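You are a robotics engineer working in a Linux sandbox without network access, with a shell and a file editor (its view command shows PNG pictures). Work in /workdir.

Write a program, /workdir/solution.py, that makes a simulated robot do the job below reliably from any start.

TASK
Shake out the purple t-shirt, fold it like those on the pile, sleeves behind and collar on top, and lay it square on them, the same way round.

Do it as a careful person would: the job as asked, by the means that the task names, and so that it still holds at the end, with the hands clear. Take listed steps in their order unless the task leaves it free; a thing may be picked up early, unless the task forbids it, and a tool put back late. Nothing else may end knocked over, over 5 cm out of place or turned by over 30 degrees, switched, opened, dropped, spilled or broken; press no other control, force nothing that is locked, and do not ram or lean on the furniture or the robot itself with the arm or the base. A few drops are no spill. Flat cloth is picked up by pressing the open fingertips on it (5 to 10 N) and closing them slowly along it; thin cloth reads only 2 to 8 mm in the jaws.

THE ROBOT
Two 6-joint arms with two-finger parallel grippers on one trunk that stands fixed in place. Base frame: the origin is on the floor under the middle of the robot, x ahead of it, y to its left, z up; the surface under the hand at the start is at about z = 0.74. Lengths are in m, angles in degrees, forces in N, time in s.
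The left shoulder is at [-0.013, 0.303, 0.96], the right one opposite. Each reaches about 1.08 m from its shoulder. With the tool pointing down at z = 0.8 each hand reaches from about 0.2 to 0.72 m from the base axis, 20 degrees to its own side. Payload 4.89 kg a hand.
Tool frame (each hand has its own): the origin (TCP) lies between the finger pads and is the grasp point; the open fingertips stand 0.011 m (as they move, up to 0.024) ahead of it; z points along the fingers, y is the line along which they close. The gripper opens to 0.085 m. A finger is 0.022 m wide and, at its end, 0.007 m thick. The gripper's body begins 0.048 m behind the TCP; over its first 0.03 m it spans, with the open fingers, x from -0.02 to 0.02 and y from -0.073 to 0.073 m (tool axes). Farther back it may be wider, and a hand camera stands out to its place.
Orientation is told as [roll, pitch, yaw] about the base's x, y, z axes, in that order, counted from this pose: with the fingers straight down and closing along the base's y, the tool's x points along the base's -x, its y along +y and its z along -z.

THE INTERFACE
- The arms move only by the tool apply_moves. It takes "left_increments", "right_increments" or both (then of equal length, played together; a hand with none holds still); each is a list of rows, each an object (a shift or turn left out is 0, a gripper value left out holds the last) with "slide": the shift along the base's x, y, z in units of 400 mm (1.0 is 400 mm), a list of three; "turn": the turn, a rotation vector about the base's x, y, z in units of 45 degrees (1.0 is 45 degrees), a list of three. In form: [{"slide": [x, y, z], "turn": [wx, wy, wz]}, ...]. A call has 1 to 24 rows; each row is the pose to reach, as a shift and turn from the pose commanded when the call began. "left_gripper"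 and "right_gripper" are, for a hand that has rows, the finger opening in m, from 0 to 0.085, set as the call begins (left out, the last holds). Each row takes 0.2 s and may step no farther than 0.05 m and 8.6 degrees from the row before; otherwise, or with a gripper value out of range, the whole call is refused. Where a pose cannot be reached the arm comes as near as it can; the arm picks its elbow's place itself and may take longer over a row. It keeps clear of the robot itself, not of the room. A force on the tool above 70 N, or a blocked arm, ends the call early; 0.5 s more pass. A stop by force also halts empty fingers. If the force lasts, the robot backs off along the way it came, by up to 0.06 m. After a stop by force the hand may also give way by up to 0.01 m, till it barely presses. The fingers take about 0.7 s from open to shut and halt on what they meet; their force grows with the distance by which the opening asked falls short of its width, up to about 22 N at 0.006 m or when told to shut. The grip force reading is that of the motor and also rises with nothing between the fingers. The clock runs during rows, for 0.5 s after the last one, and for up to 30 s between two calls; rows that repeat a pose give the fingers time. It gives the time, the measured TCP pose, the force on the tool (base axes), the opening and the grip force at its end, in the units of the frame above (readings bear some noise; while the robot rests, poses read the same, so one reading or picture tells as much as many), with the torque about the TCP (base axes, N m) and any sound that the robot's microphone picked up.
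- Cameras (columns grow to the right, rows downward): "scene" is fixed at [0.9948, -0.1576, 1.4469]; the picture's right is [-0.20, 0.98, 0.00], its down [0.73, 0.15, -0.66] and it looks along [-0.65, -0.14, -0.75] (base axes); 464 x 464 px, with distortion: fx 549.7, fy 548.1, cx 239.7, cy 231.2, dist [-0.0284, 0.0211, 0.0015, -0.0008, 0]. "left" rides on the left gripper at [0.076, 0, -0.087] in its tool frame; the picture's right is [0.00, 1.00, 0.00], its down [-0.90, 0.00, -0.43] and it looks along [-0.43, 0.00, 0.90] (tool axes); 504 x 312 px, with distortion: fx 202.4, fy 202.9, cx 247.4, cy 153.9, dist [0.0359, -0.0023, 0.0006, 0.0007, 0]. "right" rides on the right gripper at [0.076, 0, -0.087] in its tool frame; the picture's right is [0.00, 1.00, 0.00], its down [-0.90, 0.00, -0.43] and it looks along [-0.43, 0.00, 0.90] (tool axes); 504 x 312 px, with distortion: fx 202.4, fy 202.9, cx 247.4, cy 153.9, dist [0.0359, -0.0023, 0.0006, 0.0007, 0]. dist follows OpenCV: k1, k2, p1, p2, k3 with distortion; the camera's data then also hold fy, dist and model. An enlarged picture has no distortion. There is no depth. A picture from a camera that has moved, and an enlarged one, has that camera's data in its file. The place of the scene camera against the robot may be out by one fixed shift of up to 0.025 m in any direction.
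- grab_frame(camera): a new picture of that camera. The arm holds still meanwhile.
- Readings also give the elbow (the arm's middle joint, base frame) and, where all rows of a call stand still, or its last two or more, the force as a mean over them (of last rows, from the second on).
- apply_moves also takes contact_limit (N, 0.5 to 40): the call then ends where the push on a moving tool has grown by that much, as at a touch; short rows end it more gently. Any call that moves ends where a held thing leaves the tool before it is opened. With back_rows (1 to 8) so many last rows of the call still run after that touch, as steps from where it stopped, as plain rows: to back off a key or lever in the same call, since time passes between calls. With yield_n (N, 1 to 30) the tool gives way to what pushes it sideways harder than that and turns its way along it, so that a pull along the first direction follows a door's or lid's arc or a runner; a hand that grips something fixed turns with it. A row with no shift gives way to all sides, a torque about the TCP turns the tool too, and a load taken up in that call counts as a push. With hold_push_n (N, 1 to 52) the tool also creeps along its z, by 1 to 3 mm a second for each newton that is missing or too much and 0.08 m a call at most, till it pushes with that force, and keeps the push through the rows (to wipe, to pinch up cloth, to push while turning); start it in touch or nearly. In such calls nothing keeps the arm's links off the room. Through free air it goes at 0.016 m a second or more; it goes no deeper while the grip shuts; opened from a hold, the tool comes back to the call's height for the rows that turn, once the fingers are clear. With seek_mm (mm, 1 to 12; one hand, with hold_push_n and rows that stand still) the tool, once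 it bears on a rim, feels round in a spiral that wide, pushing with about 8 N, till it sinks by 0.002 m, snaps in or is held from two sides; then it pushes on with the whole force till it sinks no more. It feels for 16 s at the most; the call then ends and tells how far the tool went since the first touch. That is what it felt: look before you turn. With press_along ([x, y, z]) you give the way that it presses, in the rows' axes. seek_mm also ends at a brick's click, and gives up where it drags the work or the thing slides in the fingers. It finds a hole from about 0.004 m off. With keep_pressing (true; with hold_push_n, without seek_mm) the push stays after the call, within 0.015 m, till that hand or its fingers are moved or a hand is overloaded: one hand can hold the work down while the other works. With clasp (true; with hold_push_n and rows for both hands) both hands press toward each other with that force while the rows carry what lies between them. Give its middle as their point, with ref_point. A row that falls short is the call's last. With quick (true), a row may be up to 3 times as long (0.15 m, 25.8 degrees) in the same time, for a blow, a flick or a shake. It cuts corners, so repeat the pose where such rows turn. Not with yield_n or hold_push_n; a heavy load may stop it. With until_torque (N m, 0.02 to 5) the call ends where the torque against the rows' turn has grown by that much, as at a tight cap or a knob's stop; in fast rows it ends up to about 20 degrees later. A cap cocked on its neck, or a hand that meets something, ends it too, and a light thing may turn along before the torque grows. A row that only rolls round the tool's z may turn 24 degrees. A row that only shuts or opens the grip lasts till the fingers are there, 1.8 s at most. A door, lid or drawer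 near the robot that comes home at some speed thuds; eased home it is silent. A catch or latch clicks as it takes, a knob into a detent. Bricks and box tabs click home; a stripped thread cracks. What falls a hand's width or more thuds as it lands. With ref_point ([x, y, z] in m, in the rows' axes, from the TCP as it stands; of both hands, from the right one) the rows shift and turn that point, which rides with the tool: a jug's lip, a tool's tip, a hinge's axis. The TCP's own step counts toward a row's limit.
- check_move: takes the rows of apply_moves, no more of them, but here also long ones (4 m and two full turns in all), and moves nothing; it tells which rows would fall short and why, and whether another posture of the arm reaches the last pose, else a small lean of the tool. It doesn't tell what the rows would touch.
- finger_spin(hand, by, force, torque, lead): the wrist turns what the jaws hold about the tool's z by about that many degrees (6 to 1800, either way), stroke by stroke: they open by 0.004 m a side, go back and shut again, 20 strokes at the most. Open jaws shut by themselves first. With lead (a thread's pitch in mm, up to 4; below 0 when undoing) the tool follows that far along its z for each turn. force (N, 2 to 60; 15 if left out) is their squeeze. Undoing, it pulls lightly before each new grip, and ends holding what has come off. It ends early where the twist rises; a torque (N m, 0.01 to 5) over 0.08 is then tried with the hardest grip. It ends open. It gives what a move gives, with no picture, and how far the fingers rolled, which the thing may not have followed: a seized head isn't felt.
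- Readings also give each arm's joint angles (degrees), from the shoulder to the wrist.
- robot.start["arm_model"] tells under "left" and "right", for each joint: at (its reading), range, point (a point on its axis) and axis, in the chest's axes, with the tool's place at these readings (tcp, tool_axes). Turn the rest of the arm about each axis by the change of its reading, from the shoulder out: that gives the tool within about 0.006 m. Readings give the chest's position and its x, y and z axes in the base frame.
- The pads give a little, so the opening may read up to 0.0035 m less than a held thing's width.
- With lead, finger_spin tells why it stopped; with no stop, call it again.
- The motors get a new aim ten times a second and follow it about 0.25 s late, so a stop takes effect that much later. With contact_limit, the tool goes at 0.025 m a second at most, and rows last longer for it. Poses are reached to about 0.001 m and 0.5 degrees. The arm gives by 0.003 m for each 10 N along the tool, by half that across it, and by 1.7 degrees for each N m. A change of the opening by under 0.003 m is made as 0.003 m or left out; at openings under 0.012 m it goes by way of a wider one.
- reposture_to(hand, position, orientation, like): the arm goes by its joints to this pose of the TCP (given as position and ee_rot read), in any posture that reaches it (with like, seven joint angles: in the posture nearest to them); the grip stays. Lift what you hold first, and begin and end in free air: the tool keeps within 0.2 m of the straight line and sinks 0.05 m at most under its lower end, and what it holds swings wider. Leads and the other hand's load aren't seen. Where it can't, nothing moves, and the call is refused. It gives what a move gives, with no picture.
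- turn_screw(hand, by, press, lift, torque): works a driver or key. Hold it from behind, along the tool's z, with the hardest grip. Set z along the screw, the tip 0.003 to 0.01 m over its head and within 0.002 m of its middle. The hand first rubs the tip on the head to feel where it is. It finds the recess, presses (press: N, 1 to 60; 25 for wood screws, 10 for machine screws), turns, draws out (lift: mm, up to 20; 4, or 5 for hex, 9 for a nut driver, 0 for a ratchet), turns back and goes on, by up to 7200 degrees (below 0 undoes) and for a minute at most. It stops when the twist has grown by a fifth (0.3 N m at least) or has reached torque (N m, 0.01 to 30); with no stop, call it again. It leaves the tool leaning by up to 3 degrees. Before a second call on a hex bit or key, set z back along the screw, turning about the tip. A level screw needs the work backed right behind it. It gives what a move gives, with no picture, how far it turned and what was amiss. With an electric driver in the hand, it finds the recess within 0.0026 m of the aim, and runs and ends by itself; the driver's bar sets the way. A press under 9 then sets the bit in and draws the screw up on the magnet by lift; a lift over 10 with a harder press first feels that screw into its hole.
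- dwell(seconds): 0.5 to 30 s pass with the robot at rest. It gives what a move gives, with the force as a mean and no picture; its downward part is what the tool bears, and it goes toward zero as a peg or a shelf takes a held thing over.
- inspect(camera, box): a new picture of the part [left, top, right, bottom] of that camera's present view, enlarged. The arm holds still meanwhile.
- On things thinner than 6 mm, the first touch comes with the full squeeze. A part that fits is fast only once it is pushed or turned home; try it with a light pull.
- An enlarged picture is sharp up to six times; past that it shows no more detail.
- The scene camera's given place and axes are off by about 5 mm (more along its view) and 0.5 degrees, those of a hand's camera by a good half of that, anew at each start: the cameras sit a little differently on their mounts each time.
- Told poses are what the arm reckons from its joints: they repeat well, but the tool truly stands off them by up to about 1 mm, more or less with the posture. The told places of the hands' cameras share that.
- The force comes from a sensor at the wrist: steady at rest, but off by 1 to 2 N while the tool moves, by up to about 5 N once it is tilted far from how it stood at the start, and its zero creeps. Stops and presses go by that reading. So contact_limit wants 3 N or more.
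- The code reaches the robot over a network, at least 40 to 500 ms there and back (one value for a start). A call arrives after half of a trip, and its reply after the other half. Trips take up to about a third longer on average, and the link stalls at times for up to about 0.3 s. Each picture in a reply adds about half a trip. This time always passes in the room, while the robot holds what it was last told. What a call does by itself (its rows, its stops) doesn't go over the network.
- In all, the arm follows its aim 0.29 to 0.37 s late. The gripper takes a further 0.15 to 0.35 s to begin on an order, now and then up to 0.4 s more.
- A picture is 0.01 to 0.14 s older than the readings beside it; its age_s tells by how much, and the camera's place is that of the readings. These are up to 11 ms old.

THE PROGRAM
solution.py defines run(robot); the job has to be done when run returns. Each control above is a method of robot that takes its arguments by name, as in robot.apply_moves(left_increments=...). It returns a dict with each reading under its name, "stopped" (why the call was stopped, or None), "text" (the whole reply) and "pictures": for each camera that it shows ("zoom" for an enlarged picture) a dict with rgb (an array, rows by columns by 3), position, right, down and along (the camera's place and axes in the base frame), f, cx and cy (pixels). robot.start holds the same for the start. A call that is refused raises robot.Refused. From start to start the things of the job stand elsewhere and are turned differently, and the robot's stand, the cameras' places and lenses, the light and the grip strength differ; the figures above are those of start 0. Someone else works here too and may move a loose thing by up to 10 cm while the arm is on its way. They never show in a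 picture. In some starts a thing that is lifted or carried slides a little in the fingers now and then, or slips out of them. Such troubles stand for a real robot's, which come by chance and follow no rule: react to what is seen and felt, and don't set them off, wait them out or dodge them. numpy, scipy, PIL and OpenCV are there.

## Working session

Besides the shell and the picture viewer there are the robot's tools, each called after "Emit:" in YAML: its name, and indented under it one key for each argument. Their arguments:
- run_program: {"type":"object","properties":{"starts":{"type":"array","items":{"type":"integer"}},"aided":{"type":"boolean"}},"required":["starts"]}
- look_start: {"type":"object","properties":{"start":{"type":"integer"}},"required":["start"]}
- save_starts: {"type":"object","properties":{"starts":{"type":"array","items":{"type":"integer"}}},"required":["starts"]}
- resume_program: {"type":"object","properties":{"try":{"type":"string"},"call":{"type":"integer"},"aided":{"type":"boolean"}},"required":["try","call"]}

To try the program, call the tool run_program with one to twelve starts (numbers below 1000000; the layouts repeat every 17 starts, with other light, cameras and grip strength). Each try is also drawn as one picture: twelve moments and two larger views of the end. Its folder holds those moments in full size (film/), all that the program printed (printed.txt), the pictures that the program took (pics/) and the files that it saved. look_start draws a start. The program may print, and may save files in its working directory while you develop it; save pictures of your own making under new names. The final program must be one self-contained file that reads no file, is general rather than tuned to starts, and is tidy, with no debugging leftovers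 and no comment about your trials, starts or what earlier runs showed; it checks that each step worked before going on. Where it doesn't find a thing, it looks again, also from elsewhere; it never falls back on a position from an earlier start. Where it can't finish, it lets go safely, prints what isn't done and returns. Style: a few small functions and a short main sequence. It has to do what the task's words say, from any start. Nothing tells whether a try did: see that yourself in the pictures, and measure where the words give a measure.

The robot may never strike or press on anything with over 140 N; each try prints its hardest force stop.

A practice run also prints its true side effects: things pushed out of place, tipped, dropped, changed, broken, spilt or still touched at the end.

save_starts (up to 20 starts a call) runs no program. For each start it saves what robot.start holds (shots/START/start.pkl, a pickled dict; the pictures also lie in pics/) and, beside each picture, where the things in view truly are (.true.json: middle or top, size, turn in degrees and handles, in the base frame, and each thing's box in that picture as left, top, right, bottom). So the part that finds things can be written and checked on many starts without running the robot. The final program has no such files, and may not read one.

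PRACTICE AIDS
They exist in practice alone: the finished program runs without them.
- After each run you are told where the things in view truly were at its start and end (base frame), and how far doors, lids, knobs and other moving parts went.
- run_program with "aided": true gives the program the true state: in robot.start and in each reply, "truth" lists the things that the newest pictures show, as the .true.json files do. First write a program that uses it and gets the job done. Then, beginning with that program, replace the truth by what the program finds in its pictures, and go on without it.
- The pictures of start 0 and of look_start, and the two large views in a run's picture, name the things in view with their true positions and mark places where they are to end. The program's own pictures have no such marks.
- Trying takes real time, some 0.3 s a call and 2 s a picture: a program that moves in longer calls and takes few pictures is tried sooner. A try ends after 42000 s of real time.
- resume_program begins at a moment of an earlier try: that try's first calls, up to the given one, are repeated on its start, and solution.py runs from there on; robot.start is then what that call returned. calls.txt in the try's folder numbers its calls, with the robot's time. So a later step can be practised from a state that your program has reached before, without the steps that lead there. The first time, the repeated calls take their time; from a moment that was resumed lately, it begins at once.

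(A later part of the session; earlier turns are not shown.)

View /workdir/v/a.png

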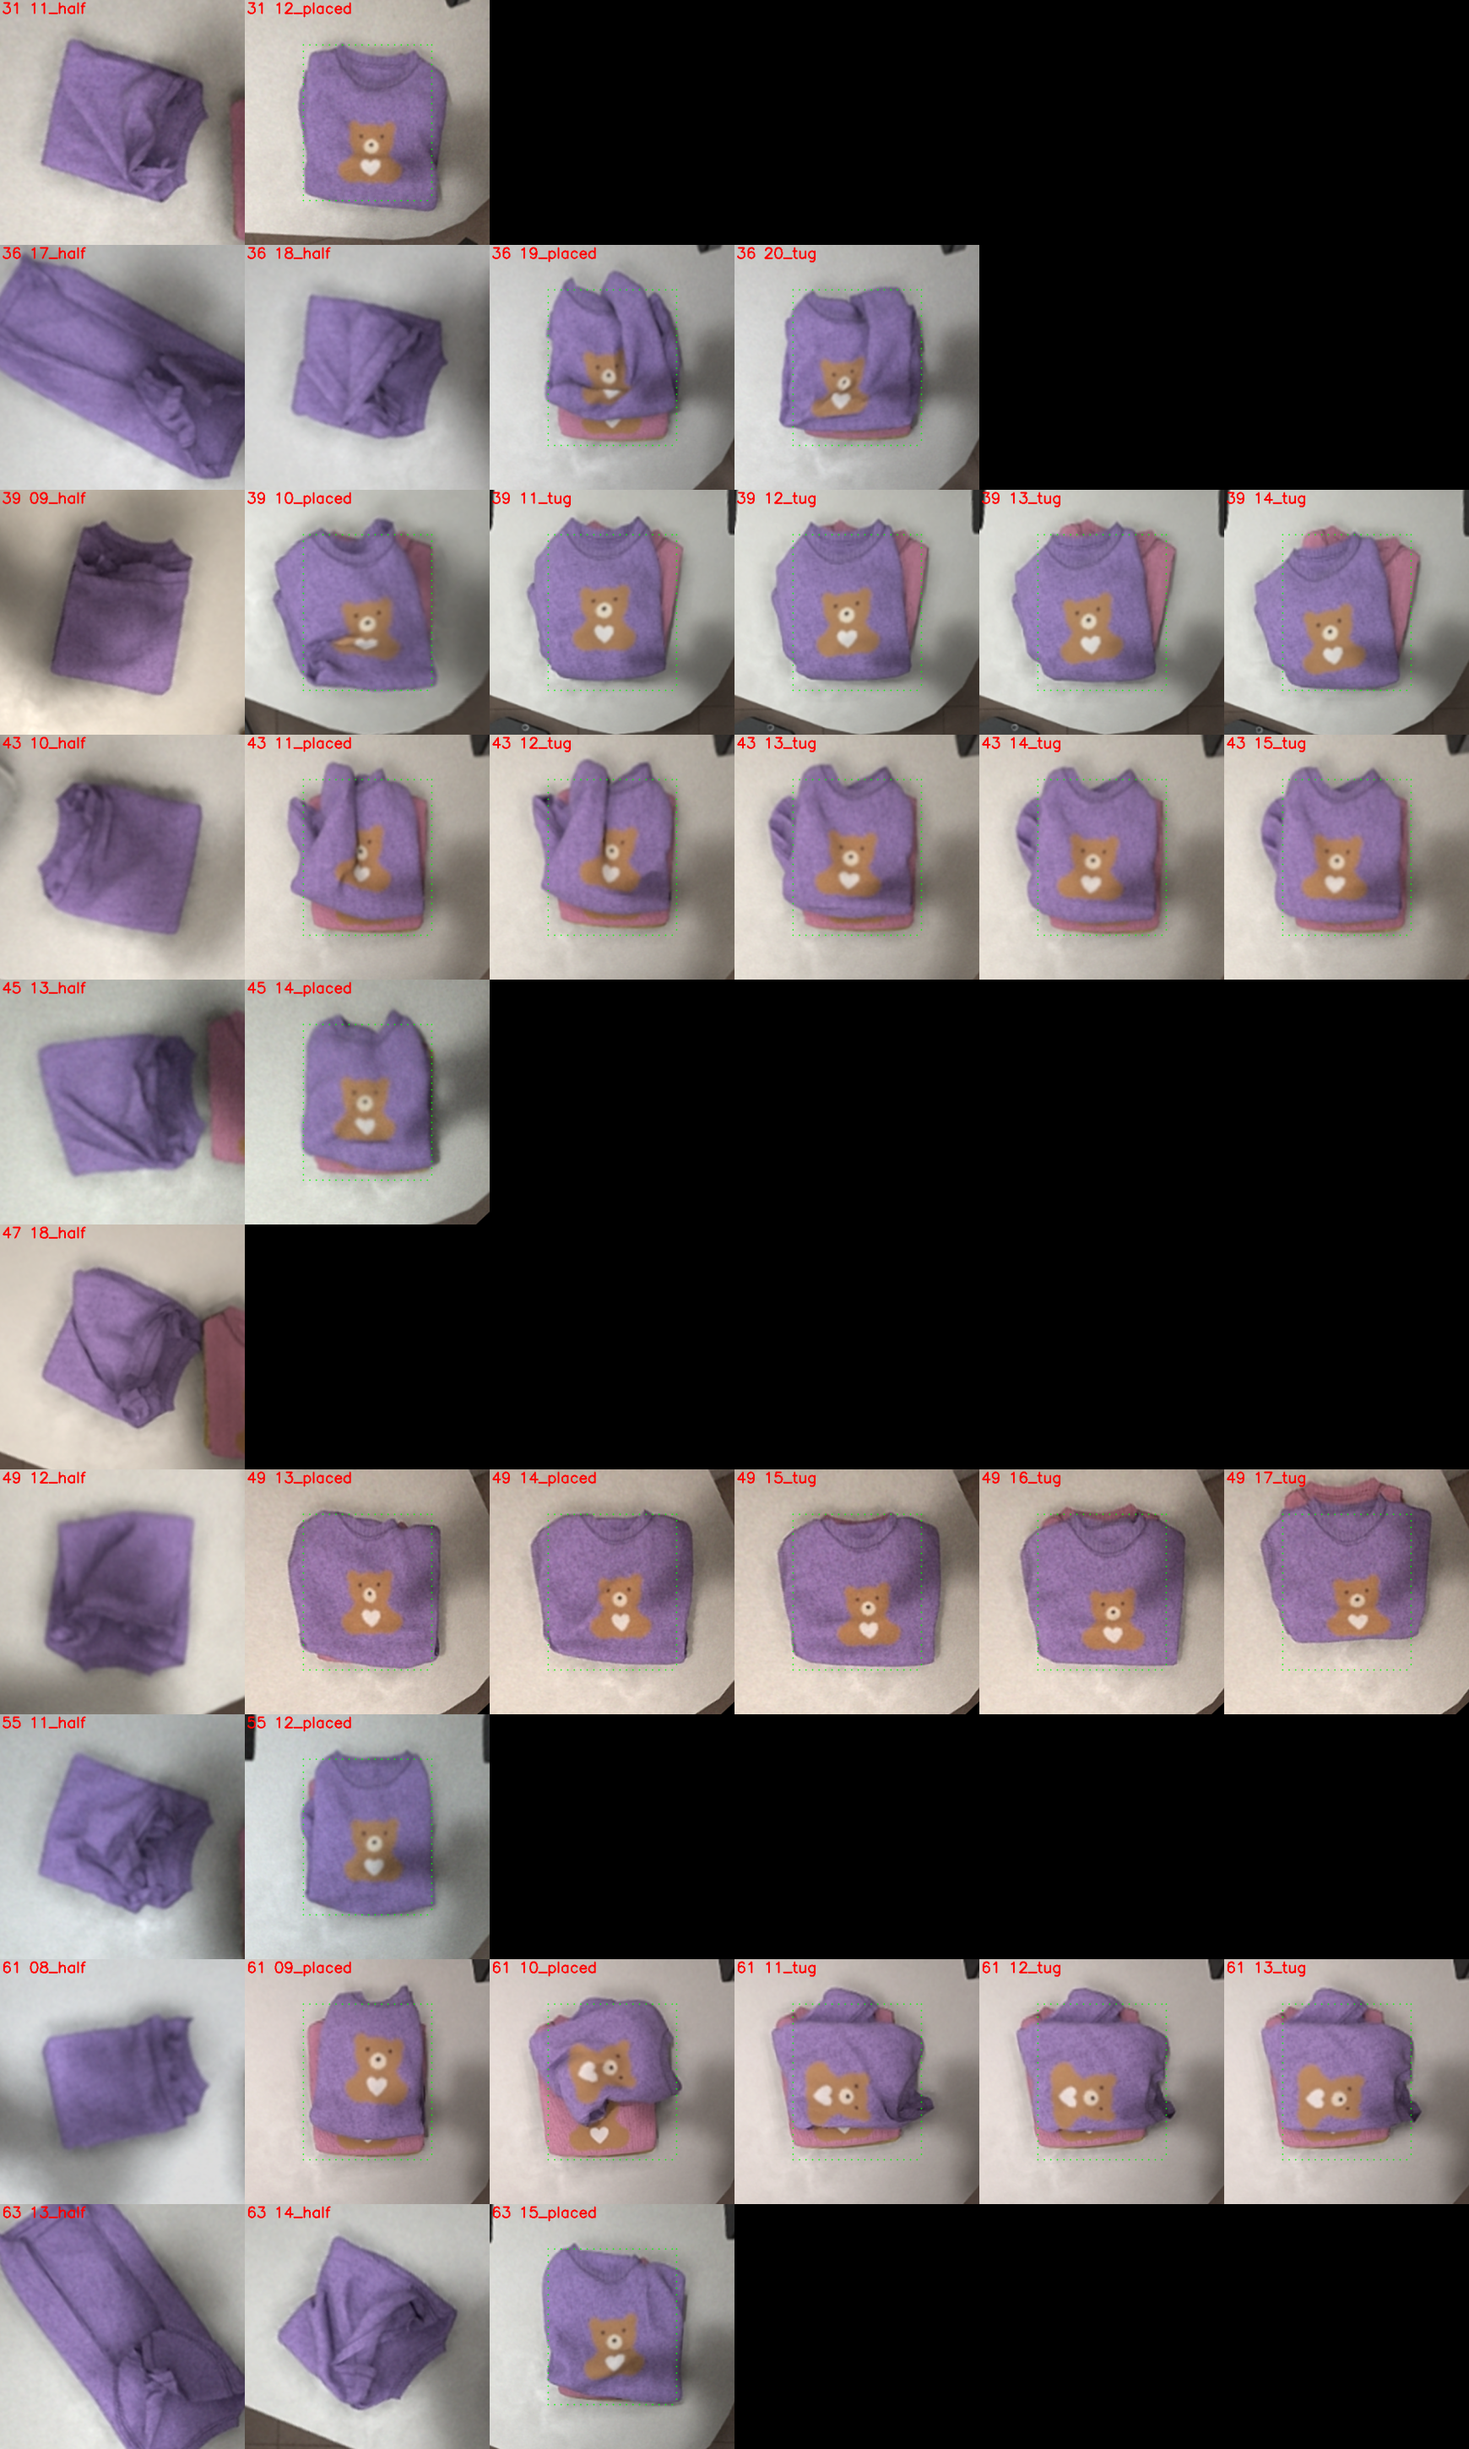

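```bash
cd /workdir; for s in 31 36 39 43 45 47; do echo == $s; sed "s/{'centre.*top_z'/top/; s/, 'own_c.*//; s/{'centre.*//" runs/025_start$s/log.txt | grep -v "SHORT\|see pink\|route\|peek" | sed -n '/fold_in_half/,$p' | cut -c1-230; done
```

```text
== 31
 284.5 fold_in_half call 106
 284.5   strip [0.903, -0.281] -153.3 [[-0.09, 0.089], [-0.093, 0.098], [-0.092, 0.1], [-0.094, 0.097], [-0.094, 0.093]]
 284.5   plan [[0.925, -0.343], [0.865, -0.226]] (107, []) cpu 0.5
 284.5       right closing -153 from [0.925, -0.343, 0.0, 0.0, 0.0, 116.684] to [0.608, -0.503, 0.034, -20.104, -10.104, 116.684] leans [0, 8, 8, 15, 22, 22, 22]
 284.5       left closing -113 from [0.865, -0.226, 0.0, -34.438, 14.843, -23.316] to [0.546, -0.396, 0.034, -34.438, 14.843, -23.316] leans [38, 30, 24, 22, 22, 30, 38]
 300.1   pinch True ('right', 0.0022, [-0.015, -0.008, 0.007], [1.7, 1.2, 7.6]) ('left', 0.0044, [-0.005, -0.012, 0.011], [1.2, 0.8, 8.5])
 304.4   release ('right', 0.0022, [-0.001, -0.0, -0.005]) ('left', 0.0044, [-0.0, -0.001, -0.005])
 314.7   see purple 11 call 117 [0.618, -0.423] area 0.0393 emblem 0 whole True top: 0.788
 317.2   rect [0.398, -0.553] -42.0 [0.177, 0.209] extent [[-0.092, -0.107], [0.09, 0.113]]
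 317.2   pile [0.398, -0.553] -42.0
 317.2   rect [0.617, -0.422] -148.0 [0.188, 0.21] extent [[-0.097, -0.108], [0.1, 0.115]]
 317.2   overhang [[-0.225, -0.083], [0.259, 0.071]]
 317.2 plan_hang call 119
 317.2   plan [[0.728, -0.438], [0.651, -0.315]] (260, []) cpu 0.8
 317.2       right closing -148 from [0.728, -0.438, 0.0, 0.0, 0.0, 122.0] to [0.296, -0.558, 0.067, 2.386, 10.335, 48.0] leans [0, 0, 0, 0, 0, 0, 8, 15, 22, 22, 17, 11]
 317.2       left closing -148 from [0.651, -0.315, 0.0, -7.949, 12.721, -58.0] to [0.392, -0.451, 0.067, -7.151, 39.751, -132.0] leans [15, 17, 17, 17, 24, 38, 60, 52, 38, 38, 40, 40]
 332.4   pinch True ('right', 0.0078, [-0.02, -0.012, 0.008], [1.7, 2.2, 12.7]) ('left', 0.0067, [-0.019, -0.013, 0.01], [2.1, 1.4, 11.7])
 343.4   release ('right', 0.007, [-0.0, 0.0, 0.001]) ('left', 0.0063, [0.0, -0.0, -0.0])
 350.8   see purple 12 call 133 [0.387, -0.553] area 0.0444 emblem 38 whole True top: [0.761, 0.782]}
 350.8   pile [0.398, -0.553] -42.0
 350.8   rect [0.386, -0.552] -44.0 [0.203, 0.224] extent [[-0.107, -0.116], [0.108, 0.121]]
 350.8   overhang [[0.016, 0.008], [-0.0, -0.012]]
 350.8   rect [0.386, -0.552] -44.0 [0.203, 0.224] extent [[-0.107, -0.116], [0.108, 0.121]]
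 350.8   untidy [0.88, 0.1, 0.19, 0.47, 0.02]
 353.4 end
== 36
 404.4 fold_in_half call 170
 404.4   strip [0.905, -0.306] -164.5 [[-0.083, 0.077], [-0.091, 0.093], [-0.092, 0.092], [-0.09, 0.091], [-0.09, 0.09]]
 404.4   plan [[0.908, -0.374], [0.884, -0.243]] None cpu 0.4
 404.4   plan [[0.91, -0.382], [0.88, -0.236]] None cpu 0.1
 406.3   see purple 17 call 172 [0.701, -0.363] area 0.074 emblem 0 whole True top: 0.787
 406.3   strip [0.902, -0.307] -164.5 [[-0.082, 0.078], [-0.09, 0.093], [-0.091, 0.092], [-0.089, 0.09], [-0.089, 0.089]]
 406.3   plan [[0.899, -0.376], [0.874, -0.246]] None cpu 0.4
 406.3   plan [[0.901, -0.384], [0.871, -0.239]] (207, []) cpu 0.2
 406.3       right closing -164 from [0.901, -0.384, 0.0, 0.0, 0.0, 105.507] to [0.593, -0.469, 0.034, -21.681, -6.015, 105.507] leans [0, 7, 7, 15, 22, 22, 22]
 406.3       left closing -99 from [0.871, -0.239, 0.0, -44.384, 7.422, -189.493] to [0.532, -0.34, 0.034, -20.955, 11.108, -189.493] leans [45, 31, 24, 17, 15, 24, 24]
 421.5   pinch True ('right', 0.0033, [-0.016, -0.004, 0.007], [2.1, 1.5, 8.5]) ('left', 0.0041, [-0.004, -0.004, 0.013], [1.3, -0.7, 8.4])
 425.7   release ('right', 0.0033, [-0.002, -0.001, -0.005]) ('left', 0.0037, [-0.001, -0.0, -0.003])
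 436.4   see purple 18 call 183 [0.587, -0.392] area 0.0355 emblem 0 whole True top: 0.803
 438.5   rect [0.413, -0.607] -44.0 [0.176, 0.207] extent [[-0.09, -0.107], [0.091, 0.111]]
 438.5   pile [0.413, -0.607] -44.0
 438.5   rect [0.585, -0.391] -147.0 [0.182, 0.197] extent [[-0.096, -0.102], [0.094, 0.11]]
 438.5   overhang [[-0.263, 0.008], [0.284, -0.039]]
 438.5 plan_hang call 185
 438.5   plan [[0.689, -0.406], [0.614, -0.29]] None cpu 0.9
 438.5 plan_hang call 185
 438.5   plan [[0.648, -0.351]] (35, []) cpu 0.2
 438.5       right closing -147 from [0.648, -0.351, 0.0, 0.0, 0.0, -57.0] to [0.389, -0.583, 0.067, -12.254, 18.87, -134.0] leans [0, 0, 0, 0, 0, 0, 8, 15, 22, 30, 30, 22]
 448.7   pinch True ('right', 0.0085, [-0.023, -0.016, 0.008], [2.8, 1.5, 14.1])
 457.7   release ('right', 0.007, [0.0, -0.0, 0.0])
 464.9   see purple 19 call 198 [0.428, -0.621] area 0.0347 emblem 23 whole True top: [0.761, 0.782]}
 464.9   pile [0.414, -0.61] -44.0
 464.9   rect [0.43, -0.625] -41.0 [0.185, 0.203] extent [[-0.098, -0.107], [0.101, 0.115]]
 464.9   overhang [[-0.001, -0.034], [-0.002, 0.011]]
 464.9   rect [0.43, -0.625] -41.0 [0.185, 0.203] extent [[-0.098, -0.107], [0.101, 0.115]]
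 464.9   untidy [0.16, 0.73, 0.62, 0.67, 0.57]
 464.9 plan_tug call 198
 464.9   plan [[0.412, -0.512], [0.317, -0.622]] (132, []) cpu 0.8
 464.9       left closing -21 from [0.412, -0.512, 0.042, 10.751, 28.007, -111.0] to [0.415, -0.493, 0.064, -15.63, 22.067, -111.0] leans [30, 27, 21, 27]
 464.9       right closing -41 from [0.317, -0.622, 0.042, -4.92, -5.66, -131.0] to [0.304, -0.612, 0.064, -46.504, -19.201, -131.0] leans [8, 17, 40, 50]
 483.7   pinch True ('left', 0.0033, [0.013, -0.004, 0.01], [-1.4, -3.1, 8.9]) ('right', 0.0052, [0.014, -0.012, 0.008], [-4.3, 3.1, 8.9])
 486.4   release ('left', 0.0033, [0.001, 0.0, -0.005]) ('right', 0.0048, [0.002, 0.001, -0.002])
 500.0   see purple 20 call 213 [0.423, -0.608] area 0.0383 emblem 27 whole True top: [0.761, 0.782]}
 500.0   pile [0.426, -0.611] -48.7
 500.0   rect [0.426, -0.609] -42.0 [0.199, 0.2] extent [[-0.103, -0.102], [0.107, 0.107]]
 500.0   overhang [[0.004, -0.012], [0.003, -0.011]]
 500.0   rect [0.426, -0.609] -42.0 [0.199, 0.2] extent [[-0.103, -0.102], [0.107, 0.107]]
 500.0   untidy [0.7, 0.84, 0.3, 0.37, 0.6]
 500.0 plan_tug call 213
 500.0   plan [[0.415, -0.493], [0.309, -0.61]] (86, []) cpu 0.7
 500.0       left closing -22 from [0.415, -0.493, 0.042, 11.238, 27.816, -112.0] to [0.443, -0.491, 0.064, -15.243, 22.336, -112.0] leans [30, 24, 21, 27]
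 500.0       right closing -42 from [0.309, -0.61, 0.042, 0.0, 0.0, 48.0] to [0.311, -0.61, 0.064, -31.221, -12.257, 48.0] leans [0, 8, 17, 34]
 520.3   pinch True ('left', 0.0048, [0.017, -0.007, 0.004], [0.0, -1.9, 8.0]) ('right', 0.0052, [0.014, -0.012, 0.007], [-2.7, 4.8, 11.0])
 522.7   release ('left', 0.0044, [-0.002, -0.001, -0.002]) ('right', 0.0048, [0.002, -0.0, -0.003])
 535.7 end
== 39
 216.8 fold_in_half call 81
 216.8   strip [0.429, 0.087] 1.4 [[-0.085, 0.081], [-0.083, 0.087], [-0.083, 0.087], [-0.082, 0.082], [-0.082, 0.08]]
 216.8   plan [[0.45, 0.153], [0.44, 0.021]] (24, []) cpu 1.3
 216.8       left closing 1 from [0.45, 0.153, 0.0, 0.0, 0.0, -88.577] to [0.782, 0.161, 0.034, 22.493, 0.559, -88.577] leans [0, 7, 7, 15, 22, 22, 22]
 216.8       right closing 1 from [0.44, 0.021, 0.0, 0.186, -7.498, 91.423] to [0.798, 0.03, 0.034, 15.368, -14.623, 91.423] leans [8, 11, 11, 17, 17, 17, 21]
 230.9   pinch True ('left', 0.0019, [0.018, 0.0, 0.004], [-2.1, -0.4, 9.2]) ('right', 0.0032, [0.018, 0.001, 0.005], [-2.0, 0.2, 8.6])
 235.2   release ('left', 0.0019, [0.0, 0.0, -0.003]) ('right', 0.0032, [-0.0, -0.0, -0.003])
 243.7   see purple 9 call 91 [0.739, 0.09] area 0.0367 emblem 0 whole True top: 0.785
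 246.8   rect [0.578, -0.245] 20.0 [0.176, 0.21] extent [[-0.09, -0.107], [0.09, 0.112]]
 246.8   pile [0.578, -0.245] 20.0
 246.8   rect [0.741, 0.089] 8.0 [0.17, 0.217] extent [[-0.089, -0.11], [0.087, 0.118]]
 246.8   overhang [[-0.263, -0.269], [0.261, 0.271]]
 246.8 plan_hang call 93
 246.8   plan [[0.644, 0.14], [0.662, 0.014]] (883, []) cpu 1.4
 246.8       left closing 8 from [0.644, 0.14, 0.0, 0.0, 0.0, -82.0] to [0.528, -0.331, 0.067, -37.135, -5.219, 110.0] leans [0, 0, 0, 8, 17, 32, 23, 17, 15, 15, 38, 38]
 246.8       right closing 8 from [0.662, 0.014, 0.0, 5.219, -37.135, -82.0] to [0.485, -0.212, 0.067, 36.091, 12.646, 110.0] leans [38, 38, 38, 30, 31, 32, 62, 64, 57, 57, 38, 38]
 263.9   pinch True ('left', 0.0076, [0.024, 0.003, 0.008], [-2.9, -1.2, 13.4]) ('right', 0.0079, [0.024, 0.003, 0.012], [-2.5, 0.1, 11.6])
 272.4    STOP 102 stopped in row 1 (left hand): the arm was blocked (hand on the other arm); the commanded pose is now the measured one
 277.4   release ('left', 0.0067, [-0.0, -0.0, -0.0]) ('right', 0.0072, [0.0, -0.0, 0.001])
 281.5    STOP 107 stopped in row 7 (right hand): the force on the tool passed its limit at 85 N (the readings are from after the stop) (hand on the other arm); the comm
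 284.8    STOP 108 stopped in row 4 (left hand): the force on the tool passed its limit at 86 N (the readings are from after the stop) (hand on the other arm); the comma
 286.7    STOP 109 stopped in row 4 (left hand): the force on the tool passed its limit at 82 N (the readings are from after the stop) (hand on the other arm); the comma
 288.6    STOP 110 stopped in row 4 (left hand): the force on the tool passed its limit at 84 N (the readings are from after the stop) (hand on the other arm); the comma
 290.2    TRAVEL FAILED {'left': ([0.678, 0.12, 0.48, 2.699, -1.309, -25.877], [0.457, -0.184, 0.202, -25.173, -0.731, 58.119])}
 290.2    STOP 112 stopped in row 5 (right hand): the force on the tool passed its limit at 85 N (the readings are from after the stop) (hand on the other arm); the comm
 297.6   see purple 10 call 114 [0.573, -0.228] area 0.0451 emblem 31 whole True top: 0.829
 297.6   rect [0.57, -0.226] 30.0 [0.203, 0.239] extent [[-0.105, -0.125], [0.111, 0.128]]
 297.6   overhang [[-0.003, -0.005], [0.034, 0.009]]
 297.6   rect [0.57, -0.226] 30.0 [0.203, 0.239] extent [[-0.105, -0.125], [0.111, 0.128]]
 297.6   untidy [0.87, 0.7, 0.58, 0.48, 0.79]
 297.6 plan_tug call 114
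 297.6   plan [[0.438, -0.208], [0.52, -0.349]] (29, []) cpu 2.6
 297.6       left closing 30 from [0.438, -0.208, 0.042, 0.0, 0.0, -60.0] to [0.458, -0.196, 0.064, -19.486, -11.25, -60.0] leans [0, 8, 15, 22]
 297.6       right closing 30 from [0.52, -0.349, 0.042, 7.5, -12.99, 120.0] to [0.518, -0.36, 0.064, -25.981, -15.0, 120.0] leans [15, 17, 24, 30]
 318.4   pinch False ('left', 0.0, [0.016, 0.009, -0.037], [-2.5, -1.6, 7.1]) ('right', 0.0043, [0.016, 0.009, 0.005], [-4.0, -1.9, 8.8])
 318.4   release ('left', 0.0, [-0.004, -0.003, -0.059]) ('right', 0.0043, [0.018, 0.02, -0.017])
 327.2   see purple 11 call 125 [0.586, -0.224] area 0.0394 emblem 41 whole True top: [0.761, 0.782]}
 327.2   pile [0.578, -0.245] 20.0
 327.2   rect [0.585, -0.221] 23.0 [0.184, 0.223] extent [[-0.094, -0.115], [0.102, 0.123]]
 327.2   overhang [[-0.021, -0.019], [0.019, 0.013]]
 327.2   rect [0.585, -0.221] 23.0 [0.184, 0.223] extent [[-0.094, -0.115], [0.102, 0.123]]
 327.2   untidy [0.11, 0.08, 0.33, 0.56, 0.3]
 327.2 plan_tug call 125
 327.2   plan [[0.468, -0.193], [0.524, -0.326]] (27, []) cpu 1.7
 327.2       left closing 23 from [0.468, -0.193, 0.042, 0.0, 0.0, -67.0] to [0.469, -0.202, 0.064, -20.711, -8.791, -67.0] leans [0, 8, 15, 22]
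 327.2       right closing 23 from [0.524, -0.326, 0.042, 5.861, -13.808, 113.0] to [0.522, -0.348, 0.064, -24.685, -18.626, 113.0] leans [15, 17, 24, 31]
 342.2   pinch False ('left', 0.0408, [0.0, -0.0, -0.007], [-1.2, -0.3, 4.1]) ('right', 0.0404, [0.0, 0.0, 0.007], [0.0, 0.5, 7.7])
 342.2   release ('left', 0.0408, [-0.001, 0.009, -0.029]) ('right', 0.0404, [0.002, 0.023, -0.015])
 347.8   see purple 12 call 135 [0.582, -0.224] area 0.039 emblem 41 whole True top: [0.761, 0.782]}
 347.8   pile [0.578, -0.245] 20.0
 347.8   rect [0.581, -0.22] 27.0 [0.185, 0.221] extent [[-0.096, -0.114], [0.1, 0.122]]
 347.8   overhang [[-0.022, -0.019], [0.022, 0.009]]
 347.8   rect [0.581, -0.22] 27.0 [0.185, 0.221] extent [[-0.096, -0.114], [0.1, 0.122]]
 347.8   untidy [0.15, 0.0, 0.38, 0.57, 0.22]
 347.8 plan_tug call 135
 347.8   plan [[0.462, -0.199], [0.528, -0.328]] (29, []) cpu 1.2
 347.8       left closing 27 from [0.462, -0.199, 0.042, 0.0, 0.0, -63.0] to [0.469, -0.201, 0.064, -20.048, -10.215, -63.0] leans [0, 7, 15, 22]
 347.8       right closing 27 from [0.528, -0.328, 0.042, 6.81, -13.365, 117.0] to [0.523, -0.349, 0.064, -23.325, -20.302, 117.0] leans [15, 17, 24, 31]
 365.2   pinch False ('left', 0.0404, [-0.001, 0.0, -0.015], [-1.9, -0.5, 4.0]) ('right', 0.04, [0.0, 0.0, 0.006], [-1.0, 0.4, 8.8])
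 365.2   release ('left', 0.0404, [-0.008, 0.002, -0.037]) ('right', 0.04, [0.005, 0.02, -0.016])
 371.7   see purple 13 call 145 [0.577, -0.224] area 0.0383 emblem 41 whole True top: [0.761, 0.782]}
 371.7   pile [0.589, -0.243] 20.0
 371.7   rect [0.575, -0.219] 28.0 [0.188, 0.217] extent [[-0.096, -0.114], [0.103, 0.115]]
 371.7   overhang [[-0.023, -0.006], [0.03, -0.007]]
 371.7   rect [0.575, -0.219] 28.0 [0.188, 0.217] extent [[-0.096, -0.114], [0.103, 0.115]]
 371.7   untidy [0.29, 0.17, 0.52, 0.44, 0.14]
 371.7 plan_tug call 145
 371.7   plan [[0.457, -0.198], [0.526, -0.329]] (29, []) cpu 1.7
 371.7       left closing 28 from [0.457, -0.198, 0.042, 0.0, 0.0, -62.0] to [0.481, -0.197, 0.064, -19.866, -10.563, -62.0] leans [0, 8, 15, 23]
 371.7       right closing 28 from [0.526, -0.329, 0.042, 7.042, -13.244, 118.0] to [0.536, -0.347, 0.064, -22.967, -20.706, 118.0] leans [15, 17, 24, 31]
 386.9   pinch False ('left', 0.04, [-0.001, 0.0, -0.029], [-0.5, 0.1, 2.3]) ('right', 0.04, [0.001, 0.0, 0.006], [-1.1, 0.0, 7.5])
 386.9   release ('left', 0.04, [-0.025, -0.001, -0.051]) ('right', 0.04, [-0.008, 0.019, -0.016])
 393.3   see purple 14 call 155 [0.575, -0.223] area 0.0374 emblem 40 whole True top: [0.761, 0.782]}
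 393.3   pile [0.589, -0.243] 20.0
 395.9 end
== 43
 221.7 fold_in_half call 90
 221.7   strip [0.551, -0.536] 53.5 [[-0.099, 0.098], [-0.101, 0.1], [-0.093, 0.095], [-0.089, 0.09], [-0.088, 0.089]]
 221.7   plan [[0.506, -0.486], [0.608, -0.57]] None cpu 0.5
 221.7   plan [[0.499, -0.482], [0.615, -0.574]] (128, []) cpu 0.2
 221.7       left closing 13 from [0.499, -0.482, 0.0, -5.252, 21.878, -76.501] to [0.722, -0.195, 0.034, 11.084, 18.087, -76.501] leans [22, 22, 15, 15, 17, 21, 21]
 221.7       right closing 53 from [0.615, -0.574, 0.0, 12.058, -8.923, -36.501] to [0.832, -0.28, 0.034, 18.087, -13.384, -36.501] leans [15, 17, 24, 24, 24, 22, 22]
 238.2   pinch True ('left', 0.0038, [0.013, 0.003, 0.007], [-1.1, -0.5, 7.8]) ('right', 0.0048, [0.011, 0.014, 0.006], [-1.3, -1.4, 8.0])
 243.2   release ('left', 0.0038, [0.001, 0.001, -0.006]) ('right', 0.0048, [-0.0, 0.001, -0.004])
 251.7   see purple 10 call 100 [0.734, -0.274] area 0.0397 emblem 0 whole True top: 0.788
 254.3   rect [0.447, -0.594] -31.0 [0.178, 0.213] extent [[-0.092, -0.109], [0.092, 0.114]]
 254.3   pile [0.447, -0.594] -31.0
 254.3   rect [0.734, -0.273] 48.0 [0.195, 0.206] extent [[-0.101, -0.105], [0.099, 0.114]]
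 254.3   overhang [[-0.409, -0.091], [0.439, 0.068]]
 254.3 plan_hang call 102
 254.3   plan [[0.622, -0.284], [0.734, -0.385]] None cpu 1.0
 254.3 plan_hang call 102
 254.3   plan [[0.678, -0.335]] (40, []) cpu 0.2
 254.3       right closing 48 from [0.678, -0.335, 0.0, 0.0, 0.0, -42.0] to [0.405, -0.569, 0.067, -16.721, 15.055, 59.0] leans [0, 0, 0, 0, 0, 0, 8, 15, 22, 30, 30, 22]
 264.1   pinch True ('right', 0.0051, [0.018, 0.018, 0.006], [-2.5, -2.1, 12.1])
 275.6   release ('right', 0.0048, [-0.0, 0.001, -0.0])
 281.7   see purple 11 call 116 [0.464, -0.591] area 0.0357 emblem 28 whole True top: [0.761, 0.782]}
 281.7   pile [0.448, -0.595] -31.5
 281.7   rect [0.469, -0.589] -28.0 [0.184, 0.217] extent [[-0.094, -0.115], [0.098, 0.122]]
 281.7   overhang [[-0.016, -0.022], [0.015, 0.011]]
 281.7   rect [0.469, -0.589] -28.0 [0.184, 0.217] extent [[-0.094, -0.115], [0.098, 0.122]]
 281.7   untidy [0.14, 0.15, 0.92, 0.69, 0.54]
 281.7 plan_tug call 116
 281.7   plan [[0.419, -0.48], [0.352, -0.608]] (179, []) cpu 0.9
 281.7       left closing -28 from [0.419, -0.48, 0.042, 10.563, 19.866, -118.0] to [0.416, -0.483, 0.064, -16.345, 17.185, -118.0] leans [22, 21, 24, 24]
 281.7       right closing -28 from [0.352, -0.608, 0.042, -7.042, -13.244, -118.0] to [0.334, -0.616, 0.064, -64.38, -25.229, -118.0] leans [15, 27, 64, 69]
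 293.9   pinch False ('left', 0.0, [0.014, 0.001, -0.009], [-0.8, -0.6, 0.4]) ('right', 0.0064, [0.017, -0.009, 0.008], [-4.5, 3.8, 10.8])
 293.9   release ('left', 0.0, [0.017, 0.004, -0.031]) ('right', 0.0064, [0.034, -0.001, -0.014])
 302.1   see purple 12 call 125 [0.469, -0.6] area 0.0367 emblem 33 whole True top: [0.761, 0.782]}
 302.1   pile [0.454, -0.602] -32.6
 302.1   rect [0.473, -0.598] -31.0 [0.19, 0.215] extent [[-0.099, -0.113], [0.105, 0.118]]
 302.1   overhang [[-0.013, -0.021], [0.018, 0.009]]
 302.1   rect [0.473, -0.598] -31.0 [0.19, 0.215] extent [[-0.099, -0.113], [0.105, 0.118]]
 302.1   untidy [0.37, 0.25, 0.84, 0.54, 0.48]
 302.1 plan_tug call 125
 302.1   plan [[0.432, -0.486], [0.355, -0.614]] (130, []) cpu 0.7
 302.1       left closing -31 from [0.432, -0.486, 0.042, 15.451, 25.715, -121.0] to [0.427, -0.488, 0.064, -15.423, 18.017, -121.0] leans [30, 21, 24, 24]
 302.1       right closing -31 from [0.355, -0.614, 0.042, -3.863, -6.429, -121.0] to [0.34, -0.625, 0.064, -51.458, -12.83, -121.0] leans [8, 21, 53, 53]
 315.0   pinch False ('left', 0.0, [0.013, 0.001, -0.008], [-0.5, 0.1, 2.1]) ('right', 0.0067, [0.016, -0.009, 0.007], [-4.7, 2.7, 9.2])
 315.0   release ('left', 0.0, [0.018, 0.003, -0.03]) ('right', 0.0067, [0.031, 0.002, -0.015])
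 323.2   see purple 13 call 134 [0.476, -0.597] area 0.0389 emblem 42 whole True top: [0.761, 0.782]}
 323.2   pile [0.458, -0.603] -32.4
 323.2   rect [0.479, -0.594] -30.0 [0.199, 0.215] extent [[-0.105, -0.112], [0.107, 0.118]]
 323.2   overhang [[-0.014, -0.021], [0.025, 0.009]]
 323.2   rect [0.479, -0.594] -30.0 [0.199, 0.215] extent [[-0.105, -0.112], [0.107, 0.118]]
 323.2   untidy [0.72, 0.25, 0.74, 0.56, 0.33]
 323.2 plan_tug call 134
 323.2   plan [[0.438, -0.479], [0.359, -0.617]] (165, []) cpu 0.7
 323.2       left closing -30 from [0.438, -0.479, 0.042, 15.0, 25.981, -120.0] to [0.432, -0.485, 0.064, -22.231, 21.495, -120.0] leans [30, 21, 24, 31]
 323.2       right closing -30 from [0.359, -0.617, 0.042, -3.75, -6.495, -120.0] to [0.341, -0.63, 0.064, -67.966, -12.721, -120.0] leans [7, 21, 53, 69]
 337.0   pinch False ('left', 0.0403, [0.0, 0.001, -0.022], [-0.3, 1.3, 4.2]) ('right', 0.0403, [0.001, -0.0, 0.005], [0.4, 0.1, 9.5])
 337.0   release ('left', 0.0403, [0.006, 0.007, -0.044]) ('right', 0.0403, [0.019, 0.013, -0.017])
 344.0   see purple 14 call 144 [0.475, -0.595] area 0.0386 emblem 40 whole True top: [0.761, 0.782]}
 344.0   pile [0.456, -0.604] -33.1
 344.0   rect [0.478, -0.594] -32.0 [0.195, 0.213] extent [[-0.1, -0.109], [0.107, 0.118]]
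 344.0   overhang [[-0.018, -0.023], [0.026, 0.007]]
 344.0   rect [0.478, -0.594] -32.0 [0.195, 0.213] extent [[-0.1, -0.109], [0.107, 0.118]]
 344.0   untidy [0.58, 0.34, 0.58, 0.56, 0.14]
 344.0 plan_tug call 144
 344.0   plan [[0.441, -0.479], [0.359, -0.611]] (119, []) cpu 1.1
 344.0       left closing -32 from [0.441, -0.479, 0.042, 15.898, 25.441, -122.0] to [0.432, -0.488, 0.064, -21.467, 22.258, -122.0] leans [30, 21, 27, 31]
 344.0       right closing -32 from [0.359, -0.611, 0.042, -3.974, -6.36, -122.0] to [0.341, -0.629, 0.064, -62.009, -14.316, -122.0] leans [8, 17, 32, 64]
 357.7   pinch False ('left', 0.0403, [0.002, 0.001, -0.016], [1.0, 2.8, 3.7]) ('right', 0.0403, [0.001, 0.0, 0.005], [1.3, 0.8, 8.5])
 357.7   release ('left', 0.0403, [0.011, 0.01, -0.038]) ('right', 0.0403, [0.019, 0.018, -0.017])
 365.2   see purple 15 call 154 [0.474, -0.597] area 0.0388 emblem 40 whole True top: [0.761, 0.782]}
 365.2   pile [0.456, -0.606] -33.7
 367.6 end
== 45
 321.4 fold_in_half call 128
 321.4   strip [0.893, -0.206] -143.6 [[-0.094, 0.091], [-0.096, 0.099], [-0.09, 0.099], [-0.089, 0.092], [-0.091, 0.087]]
 321.4   plan [[0.924, -0.265], [0.846, -0.159]] (110, []) cpu 0.5
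 321.4       right closing -144 from [0.924, -0.265, 0.0, 4.454, -6.034, 126.433] to [0.637, -0.478, 0.034, -18.102, -13.362, 126.433] leans [8, 8, 8, 15, 22, 22, 22]
 321.4       left closing -79 from [0.846, -0.159, 0.0, -29.405, -5.947, 11.433] to [0.551, -0.386, 0.034, -17.676, 11.729, 11.433] leans [30, 21, 21, 21, 21, 21, 21]
 338.9   pinch True ('right', 0.0032, [-0.013, -0.01, 0.004], [2.4, 2.0, 8.1]) ('left', 0.0032, [0.001, -0.008, 0.011], [-0.9, 5.5, 8.6])
 343.3   release ('right', 0.0032, [-0.002, -0.001, -0.005]) ('left', 0.0032, [0.0, -0.0, -0.004])
 353.3   see purple 13 call 139 [0.63, -0.403] area 0.0401 emblem 0 whole True top: 0.79
 355.9   rect [0.458, -0.531] -59.0 [0.185, 0.21] extent [[-0.094, -0.107], [0.095, 0.113]]
 355.9   pile [0.458, -0.531] -59.0
 355.9   rect [0.629, -0.402] -139.0 [0.195, 0.213] extent [[-0.105, -0.112], [0.1, 0.115]]
 355.9   overhang [[-0.198, 0.007], [0.234, -0.04]]
 355.9 plan_hang call 141
 355.9   plan [[0.744, -0.401], [0.646, -0.288]] None cpu 0.9
 355.9 plan_hang call 141
 355.9   plan [[0.691, -0.348]] (33, []) cpu 0.2
 355.9       right closing -139 from [0.691, -0.348, 0.0, 0.0, 0.0, -49.0] to [0.437, -0.494, 0.067, -18.942, 33.222, -149.0] leans [0, 0, 0, 0, 0, 0, 8, 15, 24, 31, 38, 38]
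 366.0   pinch True ('right', 0.008, [-0.02, -0.02, 0.007], [2.2, 2.4, 12.9])
 377.6   release ('right', 0.0069, [-0.001, 0.001, 0.0])
 384.6   see purple 14 call 155 [0.461, -0.539] area 0.0378 emblem 36 whole True top: [0.761, 0.782]}
 384.6   pile [0.461, -0.538] -54.5
 384.6   rect [0.463, -0.541] -59.0 [0.182, 0.217] extent [[-0.095, -0.113], [0.097, 0.122]]
 384.6   overhang [[-0.006, -0.007], [0.001, -0.001]]
 384.6   rect [0.463, -0.541] -59.0 [0.182, 0.217] extent [[-0.095, -0.113], [0.097, 0.122]]
 384.6   untidy [0.06, 0.16, 0.38, 0.66, 0.19]
 386.8 end
== 47
 474.9 fold_in_half call 190
 474.9   strip [0.88, -0.244] -150.9 [[-0.088, 0.091], [-0.097, 0.094], [-0.096, 0.096], [-0.094, 0.095], [-0.097, 0.093]]
 474.9   plan [[0.903, -0.307], [0.837, -0.192]] (116, []) cpu 0.4
 474.9       right closing -151 from [0.903, -0.307, 0.0, 0.0, 0.0, 119.08] to [0.594, -0.479, 0.034, -19.664, -10.936, 119.08] leans [0, 8, 8, 15, 22, 22, 22]
 474.9       left closing -86 from [0.837, -0.192, 0.0, -37.405, -2.668, 4.08] to [0.522, -0.376, 0.034, -23.51, 13.361, 4.08] leans [38, 27, 21, 21, 17, 27, 27]
 488.7   pinch True ('right', 0.0036, [-0.014, -0.008, 0.005], [1.7, 1.5, 7.9]) ('left', 0.0032, [0.001, -0.007, 0.01], [-1.5, 0.2, 7.7])
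 493.1   release ('right', 0.0036, [-0.002, 0.0, -0.005]) ('left', 0.0028, [-0.0, 0.0, -0.004])
 502.9   see purple 18 call 201 [0.592, -0.4] area 0.0356 emblem 0 whole True top: 0.789
 505.2   rect [0.455, -0.564] -23.0 [0.177, 0.209] extent [[-0.091, -0.107], [0.092, 0.112]]
 505.2   pile [0.455, -0.564] -23.0
 505.2   rect [0.59, -0.4] -138.0 [0.19, 0.192] extent [[-0.099, -0.108], [0.098, 0.103]]
 505.2   overhang [[-0.191, -0.069], [0.217, 0.056]]
 505.2 plan_hang call 203
 505.2   plan [[0.696, -0.402], [0.599, -0.294]] (323, []) cpu 0.8
 505.2       right closing -138 from [0.696, -0.402, 0.0, 0.0, 0.0, -48.0] to [0.367, -0.606, 0.067, -21.184, 1.11, -113.0] leans [0, 0, 0, 0, 0, 0, 0, 11, 17, 27, 27, 21]
 505.2       left closing -138 from [0.599, -0.294, 0.0, -25.092, 27.868, -48.0] to [0.424, -0.472, 0.067, -13.945, 37.905, -113.0] leans [38, 38, 38, 38, 38, 38, 53, 47, 47, 40, 40, 40]
 524.1   pinch True ('right', 0.0088, [-0.018, -0.016, 0.008], [2.5, 2.1, 12.1]) ('left', 0.0052, [-0.018, -0.016, 0.009], [0.5, 0.4, 12.3])
 533.6   release ('right', 0.0076, [0.001, -0.0, 0.0]) ('left', 0.0044, [-0.0, -0.0, -0.0])
 546.1 end
```

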